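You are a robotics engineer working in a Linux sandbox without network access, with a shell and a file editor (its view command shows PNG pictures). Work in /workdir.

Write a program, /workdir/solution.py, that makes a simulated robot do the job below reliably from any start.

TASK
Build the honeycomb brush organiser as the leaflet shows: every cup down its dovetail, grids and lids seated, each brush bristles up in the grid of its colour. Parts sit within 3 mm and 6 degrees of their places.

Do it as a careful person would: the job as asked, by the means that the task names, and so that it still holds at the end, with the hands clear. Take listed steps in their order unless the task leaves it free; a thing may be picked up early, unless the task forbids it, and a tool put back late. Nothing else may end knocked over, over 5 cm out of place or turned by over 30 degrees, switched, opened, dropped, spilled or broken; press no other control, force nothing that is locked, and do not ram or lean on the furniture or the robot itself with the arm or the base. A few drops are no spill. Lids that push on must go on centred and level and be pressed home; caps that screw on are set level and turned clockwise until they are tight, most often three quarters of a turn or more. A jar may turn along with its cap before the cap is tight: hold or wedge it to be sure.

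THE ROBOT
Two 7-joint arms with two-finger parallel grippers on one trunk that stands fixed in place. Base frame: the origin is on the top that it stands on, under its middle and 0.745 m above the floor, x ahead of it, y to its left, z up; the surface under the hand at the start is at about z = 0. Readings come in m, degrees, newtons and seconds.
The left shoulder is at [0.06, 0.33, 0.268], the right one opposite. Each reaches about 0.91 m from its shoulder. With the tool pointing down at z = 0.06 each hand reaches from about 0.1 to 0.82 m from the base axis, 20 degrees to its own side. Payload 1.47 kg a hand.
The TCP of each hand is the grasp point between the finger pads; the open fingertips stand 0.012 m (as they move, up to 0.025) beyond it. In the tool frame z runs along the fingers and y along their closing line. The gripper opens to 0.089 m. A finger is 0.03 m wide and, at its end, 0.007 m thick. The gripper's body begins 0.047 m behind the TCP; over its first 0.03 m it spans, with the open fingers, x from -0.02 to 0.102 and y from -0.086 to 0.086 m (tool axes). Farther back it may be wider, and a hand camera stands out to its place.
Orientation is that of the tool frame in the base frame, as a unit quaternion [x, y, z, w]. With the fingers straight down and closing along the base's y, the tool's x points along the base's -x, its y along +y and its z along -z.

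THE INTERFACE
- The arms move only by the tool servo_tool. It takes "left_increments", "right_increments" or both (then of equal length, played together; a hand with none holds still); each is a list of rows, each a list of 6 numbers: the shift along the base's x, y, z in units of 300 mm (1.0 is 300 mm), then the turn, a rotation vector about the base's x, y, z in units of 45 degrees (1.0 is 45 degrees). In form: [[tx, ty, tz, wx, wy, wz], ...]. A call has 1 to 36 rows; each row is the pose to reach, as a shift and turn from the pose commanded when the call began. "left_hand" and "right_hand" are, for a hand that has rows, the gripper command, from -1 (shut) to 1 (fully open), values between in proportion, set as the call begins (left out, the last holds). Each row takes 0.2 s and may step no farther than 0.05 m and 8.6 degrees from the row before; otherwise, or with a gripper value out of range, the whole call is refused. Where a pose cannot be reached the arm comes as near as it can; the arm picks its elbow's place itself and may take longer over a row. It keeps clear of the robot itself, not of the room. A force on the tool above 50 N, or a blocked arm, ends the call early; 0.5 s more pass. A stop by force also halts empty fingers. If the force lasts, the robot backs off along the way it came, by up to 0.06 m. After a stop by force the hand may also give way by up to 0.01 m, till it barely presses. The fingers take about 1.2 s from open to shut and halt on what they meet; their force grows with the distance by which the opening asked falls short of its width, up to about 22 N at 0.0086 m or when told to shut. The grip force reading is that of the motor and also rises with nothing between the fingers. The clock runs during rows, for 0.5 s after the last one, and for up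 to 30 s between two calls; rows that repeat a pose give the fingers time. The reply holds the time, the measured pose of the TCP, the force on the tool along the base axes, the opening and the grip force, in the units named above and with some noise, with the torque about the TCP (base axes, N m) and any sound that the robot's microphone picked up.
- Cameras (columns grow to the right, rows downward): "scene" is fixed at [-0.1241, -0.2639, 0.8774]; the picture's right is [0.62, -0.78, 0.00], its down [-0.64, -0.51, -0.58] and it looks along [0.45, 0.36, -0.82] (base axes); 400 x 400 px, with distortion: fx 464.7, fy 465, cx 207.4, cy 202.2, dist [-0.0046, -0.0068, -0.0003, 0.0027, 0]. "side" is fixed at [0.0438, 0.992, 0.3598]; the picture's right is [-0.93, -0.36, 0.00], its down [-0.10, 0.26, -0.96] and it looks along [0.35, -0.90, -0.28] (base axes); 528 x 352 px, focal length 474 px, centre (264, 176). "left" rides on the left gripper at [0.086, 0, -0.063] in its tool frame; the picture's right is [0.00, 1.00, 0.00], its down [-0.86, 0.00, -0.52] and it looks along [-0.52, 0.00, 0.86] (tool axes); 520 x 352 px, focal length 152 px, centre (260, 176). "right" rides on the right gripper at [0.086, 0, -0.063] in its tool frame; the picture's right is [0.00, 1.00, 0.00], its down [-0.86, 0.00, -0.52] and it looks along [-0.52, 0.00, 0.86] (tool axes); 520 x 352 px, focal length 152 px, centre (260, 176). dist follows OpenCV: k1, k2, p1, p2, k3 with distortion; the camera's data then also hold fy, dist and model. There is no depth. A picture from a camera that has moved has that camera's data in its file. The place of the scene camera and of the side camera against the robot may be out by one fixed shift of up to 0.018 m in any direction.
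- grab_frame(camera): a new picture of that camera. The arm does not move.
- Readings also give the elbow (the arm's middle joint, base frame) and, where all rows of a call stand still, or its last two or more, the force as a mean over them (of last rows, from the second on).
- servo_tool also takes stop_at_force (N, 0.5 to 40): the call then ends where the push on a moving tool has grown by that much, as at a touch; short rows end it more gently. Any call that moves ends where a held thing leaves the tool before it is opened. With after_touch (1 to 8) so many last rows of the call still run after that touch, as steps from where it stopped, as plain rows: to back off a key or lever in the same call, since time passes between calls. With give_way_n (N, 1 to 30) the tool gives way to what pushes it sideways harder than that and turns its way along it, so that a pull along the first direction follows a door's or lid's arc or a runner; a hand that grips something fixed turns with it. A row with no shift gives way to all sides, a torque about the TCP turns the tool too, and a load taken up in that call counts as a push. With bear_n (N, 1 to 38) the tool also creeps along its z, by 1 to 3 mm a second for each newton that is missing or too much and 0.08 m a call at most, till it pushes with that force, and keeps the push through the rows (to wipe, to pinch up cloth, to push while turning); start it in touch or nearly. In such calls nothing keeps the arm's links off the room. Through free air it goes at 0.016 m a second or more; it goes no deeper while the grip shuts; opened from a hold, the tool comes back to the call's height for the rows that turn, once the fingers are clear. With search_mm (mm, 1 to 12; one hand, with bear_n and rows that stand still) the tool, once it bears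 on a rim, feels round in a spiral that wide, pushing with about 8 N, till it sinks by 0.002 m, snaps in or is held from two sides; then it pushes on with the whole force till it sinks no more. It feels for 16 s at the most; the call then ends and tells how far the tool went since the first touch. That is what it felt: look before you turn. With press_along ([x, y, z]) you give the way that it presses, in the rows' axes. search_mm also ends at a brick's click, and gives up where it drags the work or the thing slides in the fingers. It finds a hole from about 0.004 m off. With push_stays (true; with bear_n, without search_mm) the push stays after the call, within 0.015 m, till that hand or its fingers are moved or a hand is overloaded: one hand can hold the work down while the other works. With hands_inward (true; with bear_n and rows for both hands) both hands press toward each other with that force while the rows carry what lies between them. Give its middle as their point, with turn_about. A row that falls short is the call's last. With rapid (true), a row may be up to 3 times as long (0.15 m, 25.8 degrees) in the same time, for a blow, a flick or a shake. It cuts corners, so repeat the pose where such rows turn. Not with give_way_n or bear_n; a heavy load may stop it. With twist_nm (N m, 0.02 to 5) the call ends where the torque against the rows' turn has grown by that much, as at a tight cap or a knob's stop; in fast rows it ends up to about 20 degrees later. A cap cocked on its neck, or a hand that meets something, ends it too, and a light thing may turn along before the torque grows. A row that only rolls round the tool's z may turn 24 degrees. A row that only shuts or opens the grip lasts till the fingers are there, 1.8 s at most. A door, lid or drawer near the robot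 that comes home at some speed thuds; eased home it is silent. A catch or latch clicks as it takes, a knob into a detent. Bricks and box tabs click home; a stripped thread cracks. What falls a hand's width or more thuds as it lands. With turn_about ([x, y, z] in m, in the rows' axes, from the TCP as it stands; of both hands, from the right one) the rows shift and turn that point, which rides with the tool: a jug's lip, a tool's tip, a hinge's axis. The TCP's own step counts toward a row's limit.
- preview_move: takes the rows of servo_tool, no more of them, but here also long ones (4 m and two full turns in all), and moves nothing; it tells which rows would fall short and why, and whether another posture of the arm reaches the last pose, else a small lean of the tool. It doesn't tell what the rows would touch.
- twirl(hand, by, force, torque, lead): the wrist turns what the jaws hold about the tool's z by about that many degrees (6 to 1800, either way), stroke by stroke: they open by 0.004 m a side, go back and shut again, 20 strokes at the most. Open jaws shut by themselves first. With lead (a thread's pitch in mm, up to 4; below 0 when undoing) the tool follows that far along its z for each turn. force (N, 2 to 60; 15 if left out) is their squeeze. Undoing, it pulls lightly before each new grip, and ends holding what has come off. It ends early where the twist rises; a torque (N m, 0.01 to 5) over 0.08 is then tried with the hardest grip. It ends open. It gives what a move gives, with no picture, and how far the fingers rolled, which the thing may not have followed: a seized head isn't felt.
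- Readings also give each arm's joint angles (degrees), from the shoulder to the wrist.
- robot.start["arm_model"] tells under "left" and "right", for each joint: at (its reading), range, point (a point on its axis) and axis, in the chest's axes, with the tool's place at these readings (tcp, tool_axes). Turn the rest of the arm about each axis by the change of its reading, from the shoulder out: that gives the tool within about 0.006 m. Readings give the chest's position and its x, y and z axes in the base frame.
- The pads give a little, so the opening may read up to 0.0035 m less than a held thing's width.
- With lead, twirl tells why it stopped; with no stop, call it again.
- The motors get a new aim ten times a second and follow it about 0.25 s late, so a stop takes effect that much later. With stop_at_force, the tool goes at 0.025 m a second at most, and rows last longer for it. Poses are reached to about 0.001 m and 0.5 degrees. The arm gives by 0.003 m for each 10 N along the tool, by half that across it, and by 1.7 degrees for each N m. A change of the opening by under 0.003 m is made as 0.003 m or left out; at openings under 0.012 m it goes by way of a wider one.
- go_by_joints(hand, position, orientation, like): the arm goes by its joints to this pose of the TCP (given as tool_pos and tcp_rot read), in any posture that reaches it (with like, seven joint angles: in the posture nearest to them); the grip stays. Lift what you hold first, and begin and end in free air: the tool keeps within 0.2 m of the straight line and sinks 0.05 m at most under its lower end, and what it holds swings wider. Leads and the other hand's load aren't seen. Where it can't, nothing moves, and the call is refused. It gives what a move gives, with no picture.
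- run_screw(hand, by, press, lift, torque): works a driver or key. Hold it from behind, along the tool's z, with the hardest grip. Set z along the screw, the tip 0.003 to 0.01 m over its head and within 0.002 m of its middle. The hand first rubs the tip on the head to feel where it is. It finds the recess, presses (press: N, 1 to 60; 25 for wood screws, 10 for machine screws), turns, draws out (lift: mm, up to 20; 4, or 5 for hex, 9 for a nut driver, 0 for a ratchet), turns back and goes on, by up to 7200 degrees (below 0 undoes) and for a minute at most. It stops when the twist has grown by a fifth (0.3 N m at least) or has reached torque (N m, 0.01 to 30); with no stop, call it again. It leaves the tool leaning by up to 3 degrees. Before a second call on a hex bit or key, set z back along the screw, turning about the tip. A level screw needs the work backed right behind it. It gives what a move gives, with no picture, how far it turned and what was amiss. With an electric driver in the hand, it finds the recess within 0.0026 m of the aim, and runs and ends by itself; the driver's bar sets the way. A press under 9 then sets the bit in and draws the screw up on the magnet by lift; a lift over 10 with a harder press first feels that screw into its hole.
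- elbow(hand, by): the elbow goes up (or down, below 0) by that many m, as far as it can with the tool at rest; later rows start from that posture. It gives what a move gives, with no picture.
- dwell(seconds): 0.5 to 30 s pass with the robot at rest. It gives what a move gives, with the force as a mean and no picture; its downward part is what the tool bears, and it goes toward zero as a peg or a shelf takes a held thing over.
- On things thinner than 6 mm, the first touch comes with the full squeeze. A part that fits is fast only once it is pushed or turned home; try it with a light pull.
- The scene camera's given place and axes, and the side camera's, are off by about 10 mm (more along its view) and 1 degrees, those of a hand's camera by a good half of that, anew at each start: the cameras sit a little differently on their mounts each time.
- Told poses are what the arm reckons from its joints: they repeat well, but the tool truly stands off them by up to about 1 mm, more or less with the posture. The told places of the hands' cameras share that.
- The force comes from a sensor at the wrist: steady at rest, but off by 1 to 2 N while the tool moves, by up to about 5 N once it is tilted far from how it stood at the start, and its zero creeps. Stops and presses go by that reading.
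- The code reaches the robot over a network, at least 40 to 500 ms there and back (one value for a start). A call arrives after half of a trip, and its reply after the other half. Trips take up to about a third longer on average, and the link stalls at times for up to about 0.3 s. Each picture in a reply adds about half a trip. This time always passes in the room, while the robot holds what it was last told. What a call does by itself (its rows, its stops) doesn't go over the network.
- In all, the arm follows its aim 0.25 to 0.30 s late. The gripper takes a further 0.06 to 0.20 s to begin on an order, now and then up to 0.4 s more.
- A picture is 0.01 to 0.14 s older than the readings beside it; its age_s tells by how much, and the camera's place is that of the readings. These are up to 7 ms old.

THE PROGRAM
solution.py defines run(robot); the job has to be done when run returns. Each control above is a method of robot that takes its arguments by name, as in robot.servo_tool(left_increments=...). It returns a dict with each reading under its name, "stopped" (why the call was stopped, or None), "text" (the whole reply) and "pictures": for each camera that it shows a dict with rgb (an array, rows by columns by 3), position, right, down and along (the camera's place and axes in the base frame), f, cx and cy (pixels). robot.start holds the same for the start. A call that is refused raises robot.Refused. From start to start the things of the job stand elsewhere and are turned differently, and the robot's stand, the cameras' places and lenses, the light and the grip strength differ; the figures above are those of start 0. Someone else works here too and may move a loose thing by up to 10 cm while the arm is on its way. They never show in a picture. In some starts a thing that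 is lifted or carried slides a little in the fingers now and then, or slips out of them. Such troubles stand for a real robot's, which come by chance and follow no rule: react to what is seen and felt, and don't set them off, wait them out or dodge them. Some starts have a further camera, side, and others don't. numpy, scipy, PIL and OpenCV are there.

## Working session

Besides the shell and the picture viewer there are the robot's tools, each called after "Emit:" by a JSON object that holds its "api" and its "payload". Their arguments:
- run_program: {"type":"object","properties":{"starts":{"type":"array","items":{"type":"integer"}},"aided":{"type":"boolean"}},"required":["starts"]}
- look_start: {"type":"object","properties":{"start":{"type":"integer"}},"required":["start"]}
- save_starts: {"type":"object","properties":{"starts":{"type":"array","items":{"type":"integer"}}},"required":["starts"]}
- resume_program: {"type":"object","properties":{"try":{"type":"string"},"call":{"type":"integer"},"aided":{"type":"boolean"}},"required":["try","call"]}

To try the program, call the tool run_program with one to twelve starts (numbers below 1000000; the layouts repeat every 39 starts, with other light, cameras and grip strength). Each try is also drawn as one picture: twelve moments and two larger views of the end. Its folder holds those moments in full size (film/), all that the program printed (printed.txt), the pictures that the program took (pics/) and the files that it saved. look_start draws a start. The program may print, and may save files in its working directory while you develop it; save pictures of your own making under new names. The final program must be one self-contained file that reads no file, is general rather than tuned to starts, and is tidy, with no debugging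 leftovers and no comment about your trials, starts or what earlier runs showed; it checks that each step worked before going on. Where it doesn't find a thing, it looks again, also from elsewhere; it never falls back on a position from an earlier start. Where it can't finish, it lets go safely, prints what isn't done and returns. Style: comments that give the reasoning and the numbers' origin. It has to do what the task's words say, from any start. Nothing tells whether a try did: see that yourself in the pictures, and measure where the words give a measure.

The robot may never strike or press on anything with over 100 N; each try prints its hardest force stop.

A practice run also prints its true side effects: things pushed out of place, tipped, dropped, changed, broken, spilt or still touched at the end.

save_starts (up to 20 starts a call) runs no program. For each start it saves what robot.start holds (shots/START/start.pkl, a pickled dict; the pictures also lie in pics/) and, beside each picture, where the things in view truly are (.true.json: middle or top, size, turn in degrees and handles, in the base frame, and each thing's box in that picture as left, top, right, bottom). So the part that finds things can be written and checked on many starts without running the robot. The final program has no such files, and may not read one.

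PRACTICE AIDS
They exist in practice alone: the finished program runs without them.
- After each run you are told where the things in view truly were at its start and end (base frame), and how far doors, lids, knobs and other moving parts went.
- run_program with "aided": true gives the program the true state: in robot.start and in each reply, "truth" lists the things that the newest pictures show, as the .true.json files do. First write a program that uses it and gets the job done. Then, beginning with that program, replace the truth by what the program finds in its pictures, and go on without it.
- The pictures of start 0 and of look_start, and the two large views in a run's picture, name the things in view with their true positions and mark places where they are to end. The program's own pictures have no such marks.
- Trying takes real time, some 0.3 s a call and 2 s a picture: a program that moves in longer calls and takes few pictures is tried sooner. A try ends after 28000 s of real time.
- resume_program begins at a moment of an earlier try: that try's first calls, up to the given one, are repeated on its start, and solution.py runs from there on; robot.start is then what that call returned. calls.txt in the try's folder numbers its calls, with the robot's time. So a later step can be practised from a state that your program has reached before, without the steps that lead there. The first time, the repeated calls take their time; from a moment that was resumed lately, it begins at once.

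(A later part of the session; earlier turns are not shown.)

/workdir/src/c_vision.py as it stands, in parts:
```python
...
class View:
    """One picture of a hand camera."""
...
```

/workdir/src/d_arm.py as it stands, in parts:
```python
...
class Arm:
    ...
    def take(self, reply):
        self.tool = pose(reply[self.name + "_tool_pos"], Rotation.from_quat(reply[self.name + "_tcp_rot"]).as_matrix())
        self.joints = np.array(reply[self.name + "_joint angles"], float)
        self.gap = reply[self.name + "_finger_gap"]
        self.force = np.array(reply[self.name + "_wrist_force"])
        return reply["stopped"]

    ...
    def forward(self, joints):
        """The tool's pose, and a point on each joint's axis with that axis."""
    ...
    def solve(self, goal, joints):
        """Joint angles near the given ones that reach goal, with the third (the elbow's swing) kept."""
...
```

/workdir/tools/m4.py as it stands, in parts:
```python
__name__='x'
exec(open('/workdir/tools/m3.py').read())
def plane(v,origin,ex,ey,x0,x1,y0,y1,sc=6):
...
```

```bash
cd /workdir && cat src/c_vision.py src/d_arm.py
```

```text
# ----------------------------------------------------------------------------
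# Vision: a thing is found by laying its shape over the edges in the pictures.
# ----------------------------------------------------------------------------
class View:
    """One picture of a hand camera."""

    def __init__(self, picture, arm):
        axes = np.array([picture["right"], picture["down"], picture["along"]]).T
        self.told = pose(picture["position"], Rotation.from_matrix(axes).as_matrix())
        self.tool = self.told @ inverse(MOUNT)
        self.arm, self.hand = arm, hand_shape(arm.gap)
        self.rgb = np.ascontiguousarray(picture["rgb"], np.uint8)
        self.focal = float(picture["f"])
        self.centre = np.array([picture["cx"], picture["cy"]]) - 0.5   # pixel middles lie on whole numbers
        self.size = np.array(self.rgb.shape[1::-1])
        self.fields = {}

    @property
    def camera(self):
        return self.told @ self.arm.camera_error

    @property
    def tones(self):
        """The picture, smoothed against grain; the root makes edges in shade count like those in light."""
        return self.cached("tones", lambda: cv2.GaussianBlur(16 * np.sqrt(self.rgb + np.float32(8)), (0, 0), 0.6))

    def cached(self, key, make):
        if key not in self.fields:
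            self.fields[key] = make()
        return self.fields[key]

    def pixels(self, points):
        """Where points, given in the camera's frame, lie in the picture."""
        return points[..., :2] / np.maximum(points[..., 2:], 1e-3) * self.focal + self.centre

    def shows(self, points, others=()):
        """Which points of the room are in the picture, hidden neither by the hand nor by others."""
        camera = self.camera
        local = apply(inverse(camera), points)
        spots = self.pixels(local)
        clear = (local[:, 2] > 0.02) & np.all((spots > 3) & (spots < self.size - 4), axis=1)
        for shape, place in [(self.hand, self.tool), *others]:
            if not clear.any():
                break
            back = inverse(place)
            eye, ends = apply(back, camera[:3, 3]), apply(back, points[clear])
            rays = ends - eye
            share = np.clip(rays @ (shape.middle - eye) / (rays * rays).sum(axis=1), 0, 1)
            if np.linalg.norm(eye + rays * share[:, None] - shape.middle, axis=1).min() < shape.reach:
                clear[clear] = ~shape.hides(eye, ends)
        return clear

    def visible_edges(self, shape, place, others=()):
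        marks = shape.edges(apply(inverse(place), self.camera[:3, 3]))
        return marks[self.shows(apply(place, marks[:, :3]), [(shape, place), *others])]

    def match(self, marks, to_camera, span):
        """Look across each mark, span pixels either way, for the picture's edge.

        Gives the edge's offset, how clear it is (0 to 1), the mark's weight, and how the
        offset changes with the twelve numbers of to_camera.
        """
        points = apply(to_camera, marks[:, :3])
        spots = self.pixels(points)
        along = self.pixels(points + marks[:, 3:6] @ to_camera[:3, :3].T * 1e-3) - spots
        scale = np.linalg.norm(along, axis=1) + 1e-9
        along /= scale[:, None]
        across = along[:, ::-1] * (1, -1)
        steps = np.arange(-span - 1, span + 1.01, 0.5)
        line = spots[:, None] + across[:, None] * steps[:, None]
        profile = sum(cv2.remap(self.tones, (line + k * along[:, None]).astype(np.float32), None, cv2.INTER_CUBIC,
                                borderMode=cv2.BORDER_REPLICATE) for k in (-1, 0, 1)) / 3
        slope = np.linalg.norm(profile[:, 2:] - profile[:, :-2], axis=2)
        before, here, after = slope[:, :-2], slope[:, 1:-1], slope[:, 2:]
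        offsets = steps[2:-2] + 0.25 * (after - before) / np.maximum(2 * here - before - after, 1e-6)
        # Grain alone gives slopes of about 2 a pixel; an edge counts half at 6.
        clarity = ((here >= before) & (here > after)) * here ** 2 / (here ** 2 + 6.0 ** 2)
        best = np.arange(len(marks)), (clarity * np.exp(-2 * (steps[2:-2] / span) ** 2)).argmax(axis=1)
        depth = np.maximum(points[:, 2:], 1e-3)
        rate = np.hstack([across, -(across * points[:, :2]).sum(axis=1, keepdims=True) / depth]) * self.focal / depth
        rate = rate[:, :, None] * np.hstack([marks[:, :3], np.ones((len(marks), 1))])[:, None]
        # Marks are about 4 mm apart: those that crowd closer than 3 pixels share their weight.
        weight = marks[:, 6] * np.minimum(1, scale * 4 / 3)
        return np.where(clarity[best] > 0, offsets[best], 0), clarity[best], weight, rate.reshape(-1, 12)

    def edge_field(self, blur):
        """Edge directions, as doubled angles so that dark to light equals light to dark, spread by blur."""
        def make():
            dx, dy = (cv2.Sobel(self.tones, cv2.CV_32F, *order, scale=1 / 8) for order in ((1, 0), (0, 1)))
            power = (dx * dx + dy * dy).sum(axis=2) + 6.0 ** 2
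            field = np.dstack([(dy * dy - dx * dx).sum(axis=2) / power, -2 * (dx * dy).sum(axis=2) / power])
            field = cv2.GaussianBlur(field * self.open_part()[..., None], (0, 0), blur)
            return np.dstack([field, self.open_part()])
        return self.cached(("edges", blur), make)

    def open_part(self):
        """1 where the picture shows the room and 0 where it shows the hand."""
        def make():
            spots = np.dstack(np.meshgrid(np.arange(1.5, self.size[0], 4), np.arange(1.5, self.size[1], 4)))
            rays = np.dstack([(spots - self.centre) / self.focal, np.ones(spots.shape[:2])]).reshape(-1, 3)
            lens = MOUNT @ self.arm.camera_error
            hidden = self.hand.hides(lens[:3, 3], apply(lens, rays)).reshape(spots.shape[:2])
            hidden = ndimage.binary_dilation(hidden)
            return cv2.resize(np.float32(~hidden), tuple(self.size), interpolation=cv2.INTER_NEAREST)
        return self.cached("open", make)

    def colours(self, points):
        """Colours at points of the room, as shares of the white of the table."""
        def make():
            pixels = self.rgb[self.open_part() > 0][::7].astype(np.float32) + 1
            grey = pixels[pixels.max(axis=1) < 1.3 * pixels.min(axis=1)]
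            grey = grey if len(grey) > 100 else pixels
            level = grey.sum(axis=1)
            white = np.median(grey[level >= np.percentile(level, 60)], axis=0)
            return cv2.GaussianBlur(self.rgb / white, (0, 0), 0.7)
        spots = np.clip(np.round(self.pixels(apply(inverse(self.camera), points))), 0, self.size - 1).astype(int)
        return self.cached("colours", make)[spots[..., 1], spots[..., 0]]


class Fit:
    """How a shape lies over the pictures: its pose, the share of its visible edges that the
    pictures bear out, and how much of it was visible (in marks)."""

    def __init__(self, place, support, seen):
        self.pose, self.support, self.seen = place, support, seen


def adjust(terms, slack, spans):
    """Least squares on the distances from marks to the pictures' edges.

    terms: (view, marks, function from the unknowns to the marks' frame in the camera's)
    slack: how far each unknown is expected to lie from 0
    spans: how many pixels far to look for edges, round by round
    """
    unknowns, steps = np.zeros(len(slack)), np.eye(len(slack)) * 0.01
    prior = np.diag(0.5 / np.square(slack))     # edges are good to about 0.7 pixels, as neighbours err alike
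    terms = [term for term in terms if len(term[1])]
    for span in spans if terms else ():
        rows = []
        for view, marks, frame in terms:
            now = frame(unknowns)
            offset, clarity, weight, rate = view.match(marks, now, span)
            change = np.array([(frame(unknowns + step) - now)[:3].ravel() for step in steps]).T / 0.01
            rows.append(np.column_stack([offset, clarity * weight, rate @ change]))
        rows = np.vstack(rows)
        offset, weight, jacobian, move = rows[:, 0], rows[:, 1], rows[:, 2:], np.zeros(len(slack))
        for _ in range(4):
            robust = weight / (1 + ((offset - jacobian @ move) / (0.25 * span)) ** 2)
            move = np.linalg.solve(jacobian.T @ (jacobian * robust[:, None]) + prior,
                                   jacobian.T @ (robust * offset) - prior @ unknowns)
        unknowns = unknowns + move
    return unknowns


def judge(shape, place, views, others=(), edges=None):
    borne = seen = 0.0
    for view in views:
        marks = view.visible_edges(shape, place, others) if edges is None else edges(view)
        if len(marks):
            offset, clarity, weight, _ = view.match(marks, inverse(view.camera) @ place, 2)
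            borne += (weight * clarity * np.exp(-(offset / 0.8) ** 2)).sum()
            seen += weight.sum()
    return Fit(place, borne / max(seen, 1e-6), seen)


# Slack in millimetres and degrees along and about a thing's own axes.
FREE = (8, 8, 8, 10, 10, 10)
ON_TABLE = (8, 8, 0.01, 0.01, 0.01, 8)
WIDE, NARROW = (5, 4, 3, 2, 2, 1.5), (3, 2, 1.5, 1.5)


def refine(shape, place, views, others=(), slack=FREE, spans=WIDE, pivot=None):
    """Settle a rough pose onto the pictures' edges."""
    pivot = shift(*(shape.middle if pivot is None else pivot))
    start, back = place @ pivot, inverse(pivot)
    terms = [(view, view.visible_edges(shape, place, others),
              lambda x, first=inverse(view.camera) @ start: first @ nudge(x) @ back) for view in views]
    return judge(shape, start @ nudge(adjust(terms, slack, spans)) @ back, views, others)


def sweep(view, marks, places, blur):
    """Lay marks, already turned, at many places of the room.

    Gives for each place the agreement with the picture's edges and the weight of the marks in sight.
    """
    back = inverse(view.camera).astype(np.float32)
    points, along = (np.float32(marks[:, k:k + 3]) @ back[:3, :3].T for k in (0, 3))
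    origins = apply(back, np.float32(places))
    x, y, z = (origins[:, k, None] + points[:, k] for k in range(3))
    z = np.maximum(z, 1e-3)
    x, y = x / z, y / z
    dx, dy = along[:, 0] - x * along[:, 2], along[:, 1] - y * along[:, 2]
    centre = np.float32(view.centre)
    found = cv2.remap(view.edge_field(blur), x * view.focal + centre[0], y * view.focal + centre[1], cv2.INTER_LINEAR)
    agreement = (found[..., 0] * (dx * dx - dy * dy) + found[..., 1] * 2 * dx * dy) / (dx * dx + dy * dy + 1e-6)
    weight = np.float32(marks[:, 6])
    return agreement @ weight, found[..., 2] @ weight


def search(marks_for, turns, places, views, blur=1.5):
    """Try every turn at every place; give each place's best score and the turn that has it.

    marks_for(view, turn) gives the marks to try, about the point that is to lie at the place.
    Views count the more the nearer they are and the more of the marks they show.
    """
    scores = np.zeros((len(turns), len(places)), np.float32)
    nearness = [np.float32(np.minimum(1, 0.2 / np.linalg.norm(places - view.camera[:3, 3], axis=1)) ** 3)
                for view in views]
    for row, turn in zip(scores, turns):
        total = np.full(len(places), 2.0, np.float32)     # keeps a few stray marks from scoring high
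        for view, near in zip(views, nearness):
            marks = marks_for(view, turn)
            if len(marks) and near.max() > 0.05:
                marks = np.hstack([marks[:, :3] @ turn.T, marks[:, 3:6] @ turn.T, marks[:, 6:]])
                agreement, weight = sweep(view, marks, places, blur)
                row += agreement * near
                total += weight * near
        row /= total
    return scores.max(axis=0), scores.argmax(axis=0)


def lattice(low, high, step):
    axes = [np.linspace(a, b, int(round((b - a) / step)) + 1) for a, b in zip(low, high)]
    return np.array(np.meshgrid(*axes)).reshape(3, -1).T


def peaks(scores, places, apart, most):
    """Indices of the best places that lie at least apart from each other."""
    scores, found = scores.copy(), []
    while len(found) < most and scores.max() > 0:
        found.append(scores.argmax())
        scores[np.linalg.norm(places - places[found[-1]], axis=1) < apart] = 0
    return found


# ----------------------------------------------------------------------------
# The arms.
# ----------------------------------------------------------------------------
class Setback(Exception):
    """A step did not work; the job looks again and tries anew."""


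def hand_pose(place, camera_side, pitch=0.0):
    """The tool pointing down, its camera toward the heading camera_side; pitch lifts the camera's side."""
    return pose(place, rotation((0, 0, camera_side)) @ rotation((180, 0, 0)) @ rotation((0, pitch, 0)))


def between(a, b, share):
    return pose(a[:3, 3] + (b[:3, 3] - a[:3, 3]) * share,
                rotation(rotvec_of(b[:3, :3] @ a[:3, :3].T) * share) @ a[:3, :3])


class Arm:
    def __init__(self, robot, name):
        self.robot, self.name = robot, name
        model = robot.start["arm_model"][name]
        chest = pose(robot.start["chest position"], np.array(robot.start["chest axes"]).T)
        self.zero, self.limits = np.array(model["at"]), np.array(model["range"])
        self.points = apply(chest, model["point"])
        self.axes = np.array([unit(chest[:3, :3] @ axis) for axis in model["axis"]])
        self.home = chest @ pose(model["tcp"], Rotation.from_matrix(np.array(model["tool_axes"]).T).as_matrix())
        self.shoulder = self.points[0]
        self.camera_error = np.eye(4)
        self.take(robot.start)
        self.aim = self.tool

    def take(self, reply):
        self.tool = pose(reply[self.name + "_tool_pos"], Rotation.from_quat(reply[self.name + "_tcp_rot"]).as_matrix())
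        self.joints = np.array(reply[self.name + "_joint angles"], float)
        self.gap = reply[self.name + "_finger_gap"]
        self.force = np.array(reply[self.name + "_wrist_force"])
        return reply["stopped"]

    # Kinematics, used to choose postures and to foresee where the links pass.
    def forward(self, joints):
        """The tool's pose, and a point on each joint's axis with that axis."""
        turn, offset, points, axes = np.eye(3), np.zeros(3), [], []
        for point, axis, angle in zip(self.points, self.axes, joints - self.zero):
            points.append(turn @ point + offset)
            axes.append(turn @ axis)
            turn = turn @ rotation(axis * angle)
            offset = points[-1] - turn @ point
        return pose(offset, turn) @ self.home, np.array(points), np.array(axes)

    def solve(self, goal, joints):
        """Joint angles near the given ones that reach goal, with the third (the elbow's swing) kept."""
        joints, free = np.array(joints, float), [0, 1, 3, 4, 5, 6]
        for _ in range(25):
            tool, points, axes = self.forward(joints)
            turn = cv2.Rodrigues(goal[:3, :3] @ tool[:3, :3].T)[0].ravel()
            error = np.concatenate([goal[:3, 3] - tool[:3, 3], 0.2 * turn])     # a radian counts as 0.2 m
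            if np.linalg.norm(error) < 3e-4:
                return joints
            jacobian = np.vstack([np.cross(axes, tool[:3, 3] - points).T, 0.2 * axes.T])[:, free]
            step = np.degrees(jacobian.T @ np.linalg.solve(jacobian @ jacobian.T + 1e-5 * np.eye(6), error))
            joints[free] += step * min(1, 30 / np.abs(step).max())
        return None

    def allows(self, joints):
        return (joints is not None and np.all(joints > self.limits[:, 0] + 5) and np.all(joints < self.limits[:, 1] - 5)
                and joints[3] > 35)     # the elbow well short of straight

    def postures(self, goal):
        """Postures that reach goal: elbow up first, then swung aside, then with the wrist turned over,
        which reaches closest to the arm's own foot."""
        wrist = goal[:3, 3] - 0.247 * goal[:3, 2] - self.shoulder
        if np.linalg.norm(wrist) > 0.72:
            return
        sense, out = np.sign(self.axes[0, 2]), bearing(wrist)
        roll = -sense * (bearing(turn_onto(goal[:3, 2], -UP) @ goal[:3, 0]) - out)
        for swing, over in ((0, 0), (25, 0), (-25, 0), (55, 0), (-55, 0), (20, 1), (-20, 1), (50, 1), (-50, 1)):
            joints = self.solve(goal, [sense * out, -20, swing, 130, 180 * over, 70 - 140 * over, roll + 180 * over])
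            if joints is not None and self.allows(wrap(joints + (0, 0, 0, -90, 0, 0, 0)) + (0, 0, 0, 90, 0, 0, 0)):
                yield wrap(joints)

    # Motion.
    def rows(self, poses):
        return [[*((p[:3, 3] - self.aim[:3, 3]) / 0.3), *(rotvec_of(p[:3, :3] @ self.aim[:3, :3].T) / 45)]
                for p in poses]

    def servo(self, poses, **options):
        stopped = self.take(self.robot.servo_tool(**{self.name + "_increments": self.rows(poses)}, **options))
        # After a stop, or short of its aim, the robot counts the next rows from about where the tool is.
        distance, angle = gap_between(self.tool, poses[-1])
        self.aim = self.tool if stopped or distance > 0.002 or angle > 1.5 else poses[-1]
        return stopped

    def line(self, goal, speed):
        distance, angle = gap_between(self.aim, goal)
        count = int(np.clip(np.ceil(max(distance / (0.2 * speed), angle / 7)), 1, 35))
        return [between(self.aim, goal, k / count) for k in range(1, count + 1)]

    def glide(self, goal, speed=0.15):
        """Go straight through free air and come to rest."""
        for _ in range(3):
            if self.servo(self.line(goal, speed) + [goal]):
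                raise Setback("the %s hand was stopped on its way" % self.name)
            if self.aim is goal:
                return
        raise Setback("the %s hand falls short of its goal" % self.name)

    def probe(self, goal, force, speed=0.025):
        """Go straight until the push has grown by force. Gives the distance left to go."""
        self.servo(self.line(goal, speed), stop_at_force=force)
        return gap_between(self.tool, goal)[0]

    def can_follow(self, poses):
        return "short" not in self.robot.preview_move(**{self.name + "_increments": self.rows(poses)})["text"]

    def swing(self, goal, joints):
        """Go by the joints into a chosen posture."""
        try:
            reply = self.robot.go_by_joints(hand=self.name, position=goal[:3, 3].tolist(), like=joints.tolist(),
                                            orientation=Rotation.from_matrix(goal[:3, :3]).as_quat().tolist())
        except self.robot.Refused as refusal:
            raise Setback("the %s arm cannot swing there: %s" % (self.name, refusal))
        stopped = self.take(reply)
        self.aim = self.tool if stopped or gap_between(self.tool, goal)[0] > 0.003 else goal
        if stopped:
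            raise Setback("the %s arm was stopped in its swing" % self.name)

    def set_gap(self, width):
        self.servo([self.aim], **{self.name + "_hand": float(np.clip(2 * width / FULL_OPENING - 1, -1, 1))})

    def look(self):
        return View(self.robot.grab_frame(camera=self.name)["pictures"][self.name], self)
```

```bash
cd /workdir && cat tools/x_survey.py tools/rec.py tools/vp.py; ls runs runs/006_start9
```

```text
def run(robot):
    L,R=Arm(robot,'left'),Arm(robot,'right')
    def go(a,T):
        q=min(list(a.postures(T))[:1],key=lambda q:np.abs(q-a.joints).max()); a.swing(T,q)
    def cam(eye,side,pitch):
        T=hand_pose((0,0,0),side,pitch); T[:3,3]=np.array(eye)-T[:3,:3]@MOUNT[:3,3]; return T
    def inward(a,p,off): return bearing(a.shoulder-np.array(p))+off
    S=np.array([t['centre'] for t in robot.start['truth'] if 'stand' in t['name']][0])*[1,1,0]
    p=(.25,-.5,.33); go(R,hand_pose(p,inward(R,p,-35)))
    for a,off,pts in ((L,35,[(.40,.13),(.26,.20),(.42,.32),(.27,.42),(.42,.50),(.38,.67),(.21,.60)]),(R,-35,[(.36,-.22),(.21,-.15),(.38,-.05),(.22,.03),(.35,.14)])):
        for x,y in pts:
            go(a,cam((x,y,.30),inward(a,(x,y,0),off),15)); a.look()
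        for rel,pitch,back in ((120,10,.02),(40,-25,.07),(-40,0,.05),(-120,-25,.09)):
            side=inward(a,S,180)+rel*np.sign(off)
            eye=S+heading(side)*back+UP*(.225 if pitch<-5 else .275 if pitch<5 else .29)
            T=cam(eye,side,pitch)
            if not list(a.postures(T)): print('no posture',a.name,rel); continue
            try: go(a,T); a.look()
            except Setback as e: print(e)
        p=(.25,.62,.33) if a is L else (.25,-.5,.33); go(a,hand_pose(p,inward(a,p,off)))


# ---- development only: record every call ----
import pickle as _pk, time as _tm, traceback as _tb
class _Rec:
    def __init__(s,robot):
        s._r=robot; s.start=robot.start; s.Refused=robot.Refused; s.f=open('calls.pkl','wb'); s.n=0; s.t=0; s.truth=None
        _pk.dump(('start',{},dict(robot.start,pictures={c:dict(p) for c,p in robot.start['pictures'].items()})),s.f)
    def __getattr__(s,name):
        def call(**k):
            try: r=getattr(s._r,name)(**k)
            except s.Refused as e:
                _pk.dump((name,k,{'refused':str(e)}),s.f); s.f.flush(); print('   REFUSED',name,str(e)[:300]); raise
            s.n+=1; s.t=r.get('time',s.t); s.truth=r.get('truth',s.truth)
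            _pk.dump((name,k,dict(r,pictures={c:dict(p) for c,p in (r.get('pictures') or {}).items()})),s.f); s.f.flush()
            if r.get('stopped') and 'as much as was asked' not in r['stopped']: print('   STOP',s.n,name,r['stopped'][:200])
            for l in r.get('text','').split('\n'):
                if 'sound' in l or 'heard' in l or 'thud' in l: print('   SOUND',s.n,l[:200])
            return r
        return call
_run=run
def run(robot):
    t=_tm.time(); c=_tm.process_time(); rec=_Rec(robot)
    global DEV; DEV=rec
    try: _run(rec)
    finally: print('calls',rec.n,'sim',rec.t,'real',round(_tm.time()-t),'cpu',round(_tm.process_time()-c))
import sys,cv2,pickle,numpy as np
# vp.py out scale rot file[:x0,y0,x1,y1] ...
out,s,rot=sys.argv[1],float(sys.argv[2]),int(sys.argv[3])
ims=[]
for a in sys.argv[4:]:
    f,*c=a.split(':')
    im=pickle.load(open(f,'rb'))['pic']['rgb'][...,::-1] if f.endswith('pkl') else cv2.imread(f)
    if c:
        x0,y0,x1,y1=map(int,c[0].split(',')); im=im[y0:y1,x0:x1]
    if rot: im=im[::-1,::-1]
    ims.append(cv2.resize(np.ascontiguousarray(im),None,fx=s,fy=s,interpolation=cv2.INTER_CUBIC))
H=max(i.shape[0] for i in ims);W=max(i.shape[1] for i in ims)
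ims=[cv2.copyMakeBorder(i,0,H-i.shape[0],0,W-i.shape[1],0) for i in ims]
nc=max(1,min(len(ims),2000//W))
while len(ims)%nc: ims.append(ims[0]*0)
cv2.imwrite(out,np.vstack([np.hstack(ims[k:k+nc]) for k in range(0,len(ims),nc)]))
runs:
003_start0
004_start2
005_start2
006_start0
006_start22
006_start4
006_start9

runs/006_start9:
calls.pkl
calls.txt
film
film.png
pics
printed.txt
solution.py
```

```bash
cd /workdir && cat > tools/show.py <<'EOF'
import sys,pickle,numpy as np
def load(d):
    out=[]
    with open(d+'/calls.pkl','rb') as f:
        while True:
            try: out.append(pickle.load(f))
            except EOFError: break
    return out
if __name__=='__main__':
    np.set_printoptions(precision=3,suppress=True,linewidth=200)
    C=load(sys.argv[1]); a,b=(int(sys.argv[2]),int(sys.argv[3])) if len(sys.argv)>3 else (0,len(C))
    for i,(n,k,r) in list(enumerate(C))[a:b]:
        if n=='grab_frame': print(i,n,k); continue
        kk={x:(np.round(v,3).tolist() if x in('position',) else np.round(v).astype(int).tolist() if x=='like' else (len(v),np.round(np.array(v[-1])*([300]*3+[45]*3),1).tolist()) if 'increments' in x else v) for x,v in k.items() if x!='orientation'}
        h=k.get('hand') or ('left' if 'left_increments' in k else 'right')
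        if 'refused' in r: print(i,n,kk,'REFUSED',r['refused'][:200]); continue
        if h+'_tool_pos' not in r: print(i,n,kk,r.get('text','')[:200]); continue
        print(i,n,kk,'| t',r.get('time'),np.array(r[h+'_tool_pos']),'q',np.round(r[h+'_joint angles']).astype(int).tolist(),'F',r[h+'_wrist_force'],'gap',r[h+'_finger_gap'],(r.get('stopped') or '')[:60])
EOF
python tools/show.py runs/006_start9 | grep -v grab_frame; cat runs/006_start9/printed.txt | tail -20
```

```text
0 start {} | t 0.0 [ 0.357 -0.161  0.349] q [64, -30, -25, 122, -12, 86, -138] F [0.0, 0.0, 0.0] gap 0.0888 
1 go_by_joints {'hand': 'right', 'position': [0.25, -0.5, 0.33], 'like': [-42, -44, 0, 137, 0, 87, -145]} | t 2.9 [ 0.25 -0.5   0.33] q [-38, -44, -2, 137, -2, 88, -143] F [0.0, 0.1, 0.2] gap 0.0888 
2 go_by_joints {'hand': 'left', 'position': [0.467, 0.135, 0.217], 'like': [22, 8, 0, 108, 7, 78, -156]} | t 4.5 [0.467 0.135 0.217] q [26, 8, -4, 108, 7, 78, -156] F [0.2, 0.3, 0.0] gap 0.0888 
4 go_by_joints {'hand': 'left', 'position': [0.327, 0.202, 0.217], 'like': [21, -22, 0, 139, 6, 77, -159]} | t 6.3 [0.327 0.203 0.216] q [21, -22, 0, 139, 6, 77, -159] F [0.0, 0.0, 0.0] gap 0.0888 
6 go_by_joints {'hand': 'left', 'position': [0.476, 0.357, 0.217], 'like': [-7, 1, 0, 116, 7, 77, -156]} | t 7.9 [0.476 0.357 0.217] q [-3, 2, -4, 116, 7, 77, -156] F [0.2, 0.4, -0.2] gap 0.0888 
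8 go_by_joints {'hand': 'left', 'position': [0.305, 0.477, 0.217], 'like': [-35, -24, 0, 140, 6, 78, -159]} | t 10.3 [0.306 0.476 0.217] q [-36, -24, 0, 140, 6, 77, -159] F [0.2, 0.1, 0.0] gap 0.0888 
10 go_by_joints {'hand': 'left', 'position': [0.453, 0.558, 0.217], 'like': [-33, 8, 0, 107, 7, 78, -155]} | t 12.8 [0.453 0.558 0.216] q [-33, 8, 0, 107, 7, 78, -155] F [0.1, -0.1, 0.2] gap 0.0888 
12 go_by_joints {'hand': 'left', 'position': [0.39, 0.736, 0.217], 'like': [-54, 22, 0, 89, 7, 83, -154]} | t 15.2 [0.391 0.735 0.217] q [-54, 22, 0, 89, 7, 83, -154] F [0.0, 0.0, 0.1] gap 0.0888 
14 go_by_joints {'hand': 'left', 'position': [0.203, 0.666, 0.217], 'like': [-71, -8, 0, 126, 6, 76, -157]} | t 16.9 [0.204 0.665 0.217] q [-68, -8, -2, 126, 6, 76, -157] F [0.1, 0.2, 0.4] gap 0.0888 
16 go_by_joints {'hand': 'left', 'position': [0.199, 0.136, 0.213], 'like': [61, -41, 0, 153, -7, 75, 140]} | t 24.6 [0.199 0.136 0.213] q [62, -41, -1, 153, -7, 75, 140] F [-0.1, 0.4, 0.0] gap 0.0888 
18 go_by_joints {'hand': 'left', 'position': [0.176, 0.19, 0.204], 'like': [34, -40, 0, 154, 12, 88, 28]} | t 27.9 [0.177 0.19  0.204] q [34, -40, 0, 154, 12, 88, 28] F [-0.2, -0.3, -0.1] gap 0.0888 
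20 go_by_joints {'hand': 'left', 'position': [0.207, 0.224, 0.212], 'like': [36, -66, 0, 165, 0, 81, -47]} | t 30.4 [0.207 0.224 0.211] q [36, -66, 0, 165, 0, 81, -47] F [0.1, 0.0, 0.0] gap 0.0888 
22 go_by_joints {'hand': 'left', 'position': [0.225, 0.192, 0.204], 'like': [66, -66, 0, 170, -26, 74, -91]} | t 32.4 [0.225 0.192 0.204] q [66, -66, 0, 170, -26, 74, -91] F [-0.1, 0.5, 0.4] gap 0.0888 
24 go_by_joints {'hand': 'left', 'position': [0.25, 0.62, 0.33], 'like': [-57, -26, 0, 125, 0, 81, -145]} | t 35.8 [0.249 0.62  0.33 ] q [-53, -26, -3, 125, -1, 81, -144] F [-0.3, -0.1, -0.1] gap 0.0888 
25 go_by_joints {'hand': 'right', 'position': [0.425, -0.237, 0.217], 'like': [10, -6, 0, 124, 7, 76, -157]} | t 38.4 [ 0.424 -0.238  0.216] q [11, -6, 0, 124, 6, 76, -157] F [0.1, -0.1, 0.0] gap 0.0888 
27 go_by_joints {'hand': 'right', 'position': [0.274, -0.133, 0.217], 'like': [38, -23, 0, 140, 6, 77, -159]} | t 40.8 [ 0.275 -0.133  0.216] q [38, -23, 0, 140, 6, 77, -159] F [0.1, -0.1, 0.2] gap 0.0888 
29 go_by_joints {'hand': 'right', 'position': [0.446, -0.043, 0.217], 'like': [33, 13, 0, 100, 7, 80, -155]} | t 43.4 [ 0.446 -0.043  0.217] q [35, 13, -2, 101, 8, 80, -155] F [0.2, -0.2, 0.2] gap 0.0888 
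31 go_by_joints {'hand': 'right', 'position': [0.277, 0.064, 0.217], 'like': [58, 8, 0, 108, 7, 78, -156]} | t 45.8 [0.278 0.064 0.216] q [59, 8, -2, 108, 7, 78, -156] F [0.1, 0.0, 0.1] gap 0.0888 
33 go_by_joints {'hand': 'right', 'position': [0.411, 0.166, 0.217], 'like': [52, 43, 0, 55, 7, 95, -152]} | t 48.7 [0.411 0.167 0.217] q [53, 43, -2, 55, 8, 95, -152] F [0.2, -0.1, 0.1] gap 0.0888 
35 go_by_joints {'hand': 'right', 'position': [0.174, 0.227, 0.213], 'like': [82, 25, 0, 86, -8, 76, 130]} REFUSED it found no way there; nothing moved
36 go_by_joints {'hand': 'right', 'position': [0.182, 0.169, 0.204], 'like': [69, 26, 0, 85, 14, 89, 33]} REFUSED it found no way there; nothing moved
37 go_by_joints {'hand': 'right', 'position': [0.225, 0.155, 0.212], 'like': [71, 9, 0, 109, 0, 62, -43]} REFUSED it found no way there; nothing moved
38 go_by_joints {'hand': 'right', 'position': [0.225, 0.191, 0.204], 'like': [80, 9, 0, 114, -30, 50, -96]} REFUSED it found no way there; nothing moved
39 go_by_joints {'hand': 'right', 'position': [0.25, -0.5, 0.33], 'like': [-42, -44, 0, 137, 0, 87, -145]} | t 51.2 [ 0.515 -0.046  0.294] q [32, 22, -2, 75, 5, 94, -151] F [0.0, -0.2, -0.4] gap 0.0888 stopped (right hand): the force on the tool passed its limit
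the right arm cannot swing there: it found no way there; nothing moved
   STOP 35 go_by_joints stopped (right hand): the force on the tool passed its limit at 73 N (the readings are from after the stop); the commanded pose is now the measured one
calls 35 sim 51.2 real 78 cpu 1
Traceback (most recent call last):
  File "solution.py", line 785, in run
    try: _run(rec)
         ~~~~^^^^^
  File "solution.py", line 760, in run
    p=(.25,.62,.33) if a is L else (.25,-.5,.33); go(a,hand_pose(p,inward(a,p,off)))
                                                  ~~^^^^^^^^^^^^^^^^^^^^^^^^^^^^^^^^
  File "solution.py", line 744, in go
    q=min(list(a.postures(T))[:1],key=lambda q:np.abs(q-a.joints).max()); a.swing(T,q)
                                                                          ~~~~~~~^^^^^
  File "solution.py", line 734, in swing
    raise Setback("the %s arm was stopped in its swing" % self.name)
<run_path>.Setback: the right arm was stopped in its swing
```

View /workdir/runs/006_start9/film.png

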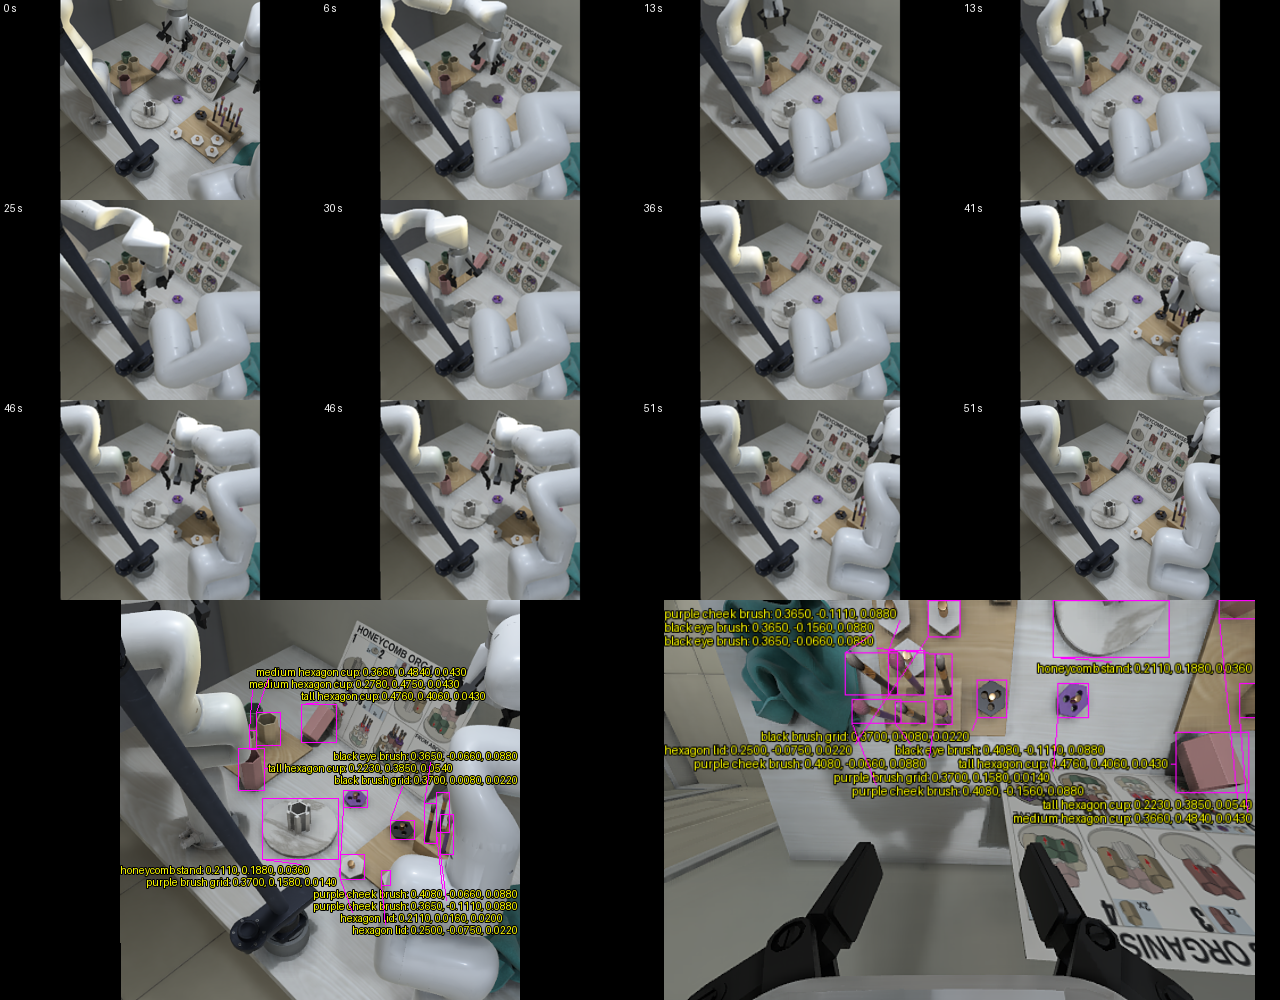

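```bash
cd /workdir && cat > tools/lib.py <<'EOF'
import sys,glob,pickle,json,numpy as np,os
sys.path.insert(0,'/workdir/tools')
np.set_printoptions(precision=3,suppress=True,linewidth=200)
from show import load
for _f in sorted(glob.glob('/workdir/src/*.py')):
    exec(compile(open(_f).read(),_f,'exec'),globals())
class Fake:
    class Refused(Exception): pass
    def __init__(s,start): s.start=start
def replay(d):
    C=load(d); rb=Fake(C[0][2]); A={n:Arm(rb,n) for n in('left','right')}; V=[]
    for i,(n,k,r) in enumerate(C):
        if 'left_tool_pos' in r:
            for a in A.values(): a.take(r)
        for c,p in (r.get('pictures') or {}).items():
            if c in A: v=View(p,A[c]); v.n=i; V.append(v)
    return C,A,V
def ray(v,px):
    c=v.camera; return c[:3,3],c[:3,:3]@np.array([*((np.array(px)-v.centre)/v.focal),1])
def tri(obs):
    M=np.zeros((3,3));b=np.zeros(3)
    for o,d in obs:
        d=d/np.linalg.norm(d);P=np.eye(3)-np.outer(d,d);M+=P;b+=P@o
    return np.linalg.solve(M,b)
def montage(ims,out,nc=3,s=1):
    ims=[cv2.resize(np.ascontiguousarray(i),None,fx=s,fy=s,interpolation=cv2.INTER_CUBIC) if s!=1 else i for i in ims]
    H=max(i.shape[0] for i in ims);W=max(i.shape[1] for i in ims)
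    ims=[cv2.copyMakeBorder(i,0,H-i.shape[0],0,W-i.shape[1],0) for i in ims]
    nc=min(nc,len(ims))
    while len(ims)%nc: ims.append(ims[0]*0)
    cv2.imwrite(out,np.vstack([np.hstack(ims[k:k+nc]) for k in range(0,len(ims),nc)])[...,::-1])
EOF
cat > /tmp/t.py <<'EOF'
from lib import *
C,A,V=replay('runs/006_start9')
R=A['right']
q0=np.array([53,43,-2,55,8,95,-152.]);q1=np.array([-42,-44,0,137,0,87,-145.])
for s in np.arange(0,.6,.05): print(round(s,2),R.forward(q0+(q1-q0)*s)[0][:3,3], (q0+(q1-q0)*s)[0])
print(C[39][2]['text'])
print([v.n for v in V])
montage([v.rgb for v in V if v.n in (0,3,7,26,30,34,19,23,32,28)],'v/a.png')
EOF
PYTHONPATH=tools python /tmp/t.py
```

```text
Traceback (most recent call last):
  File "/tmp/t.py", line 1, in <module>
    from lib import *
  File "/workdir/tools/lib.py", line 6, in <module>
    exec(compile(open(_f).read(),_f,'exec'),globals())
    ~~~~^^^^^^^^^^^^^^^^^^^^^^^^^^^^^^^^^^^^^^^^^^^^^^
  File "/workdir/src/a_geometry.py", line 3, in <module>
    import cv2
ModuleNotFoundError: No module named 'cv2'
```

View /workdir/v/a.png

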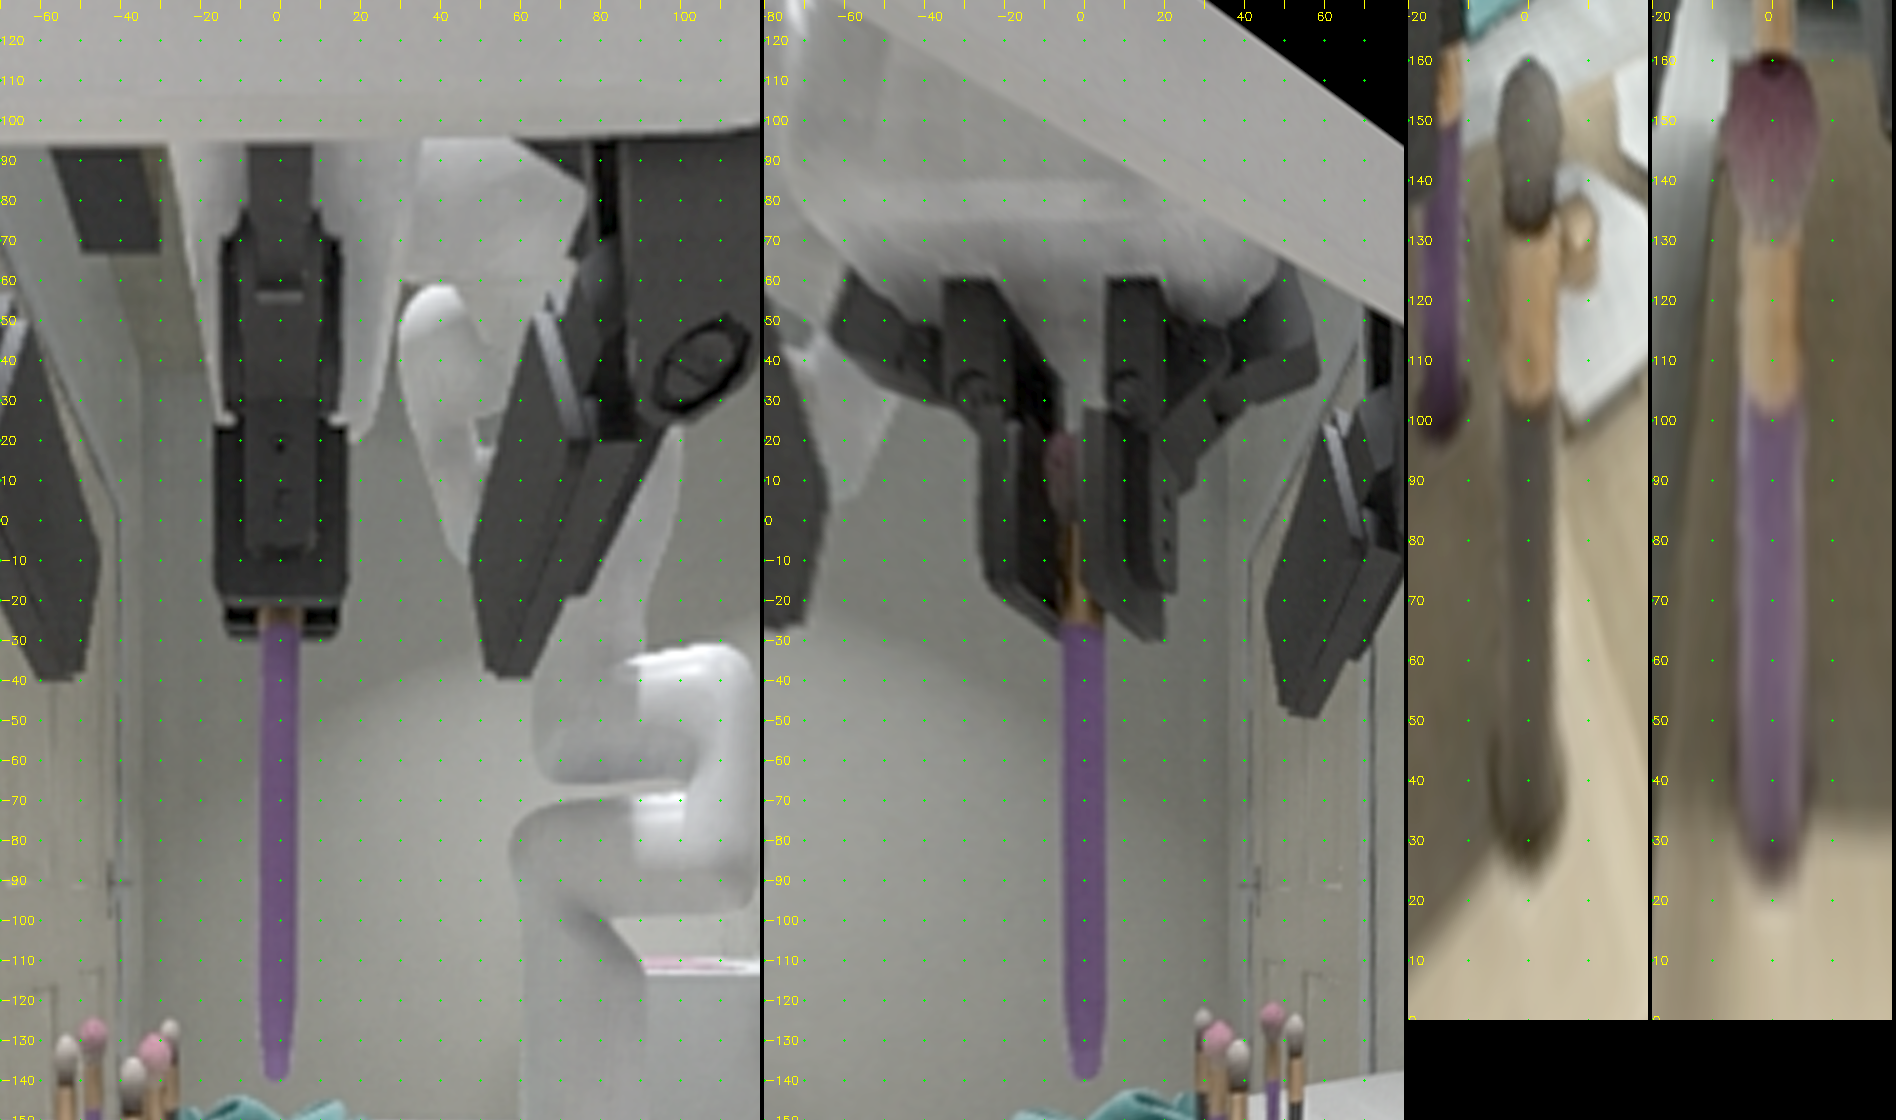

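```bash
cd /workdir && echo $PYTHONPATH; cat > py <<'EOF'
#!/bin/bash
cd /workdir; PYTHONPATH=$PYTHONPATH:/workdir/tools OMP_NUM_THREADS=1 OPENBLAS_NUM_THREADS=1 exec python "$@"
EOF
chmod +x py; ./py /tmp/t.py
```

```text
0.0 [0.411 0.167 0.22 ] 53.0
0.05 [0.444 0.127 0.239] 48.25
0.1 [0.472 0.084 0.257] 43.5
0.15 [0.495 0.038 0.274] 38.75
0.2 [ 0.511 -0.008  0.289] 34.0
0.25 [ 0.523 -0.055  0.304] 29.25
0.3 [ 0.529 -0.102  0.317] 24.499999999999996
0.35 [ 0.53  -0.149  0.328] 19.75
0.4 [ 0.525 -0.194  0.338] 15.0
0.45 [ 0.516 -0.237  0.346] 10.25
0.5 [ 0.503 -0.278  0.352] 5.5
0.55 [ 0.486 -0.316  0.357] 0.7499999999999929
time: 51.2
left_tool_pos: [0.2504, 0.6191, 0.3303]
left_tcp_rot: [0.717, -0.697, -0.001, -0.002]
left_wrist_force: [-0.2, 0.0, 0.0]
left_wrist_torque: [-0.01, -0.03, 0.0]
left_finger_gap: 0.0888
left_gripper_force: 0.2
left_joint angles: [-53.2, -26.0, -2.7, 125.1, -1.2, 80.7, -143.9]
left_elbow: [0.0088, 0.266, 0.554]
right_tool_pos: [0.5149, -0.0463, 0.2942]
right_tcp_rot: [0.002, 0.994, -0.014, -0.105]
right_wrist_force: [0.0, -0.2, -0.4]
right_wrist_torque: [-0.01, 0.0, -0.01]
right_finger_gap: 0.0888
right_gripper_force: 0.1
right_joint angles: [31.7, 22.4, -2.5, 75.2, 5.4, 93.8, -150.7]
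right_elbow: [0.1969, -0.2478, 0.5191]
the right wrist leant on something, up to 14 N
chest position: [-0.0, 0.0, 0.2678]
chest axes: [[1.0, -0.0002, 0.0001], [0.0002, 1.0, 0.0], [-0.0001, 0.0, 1.0]]
stops so far: 1, the hardest at 73 N
stopped (right hand): the force on the tool passed its limit at 73 N (the readings are from after the stop); the commanded pose is now the measured one
[0, 0, 3, 5, 7, 9, 11, 13, 15, 17, 19, 21, 23, 26, 28, 30, 32, 34]
```

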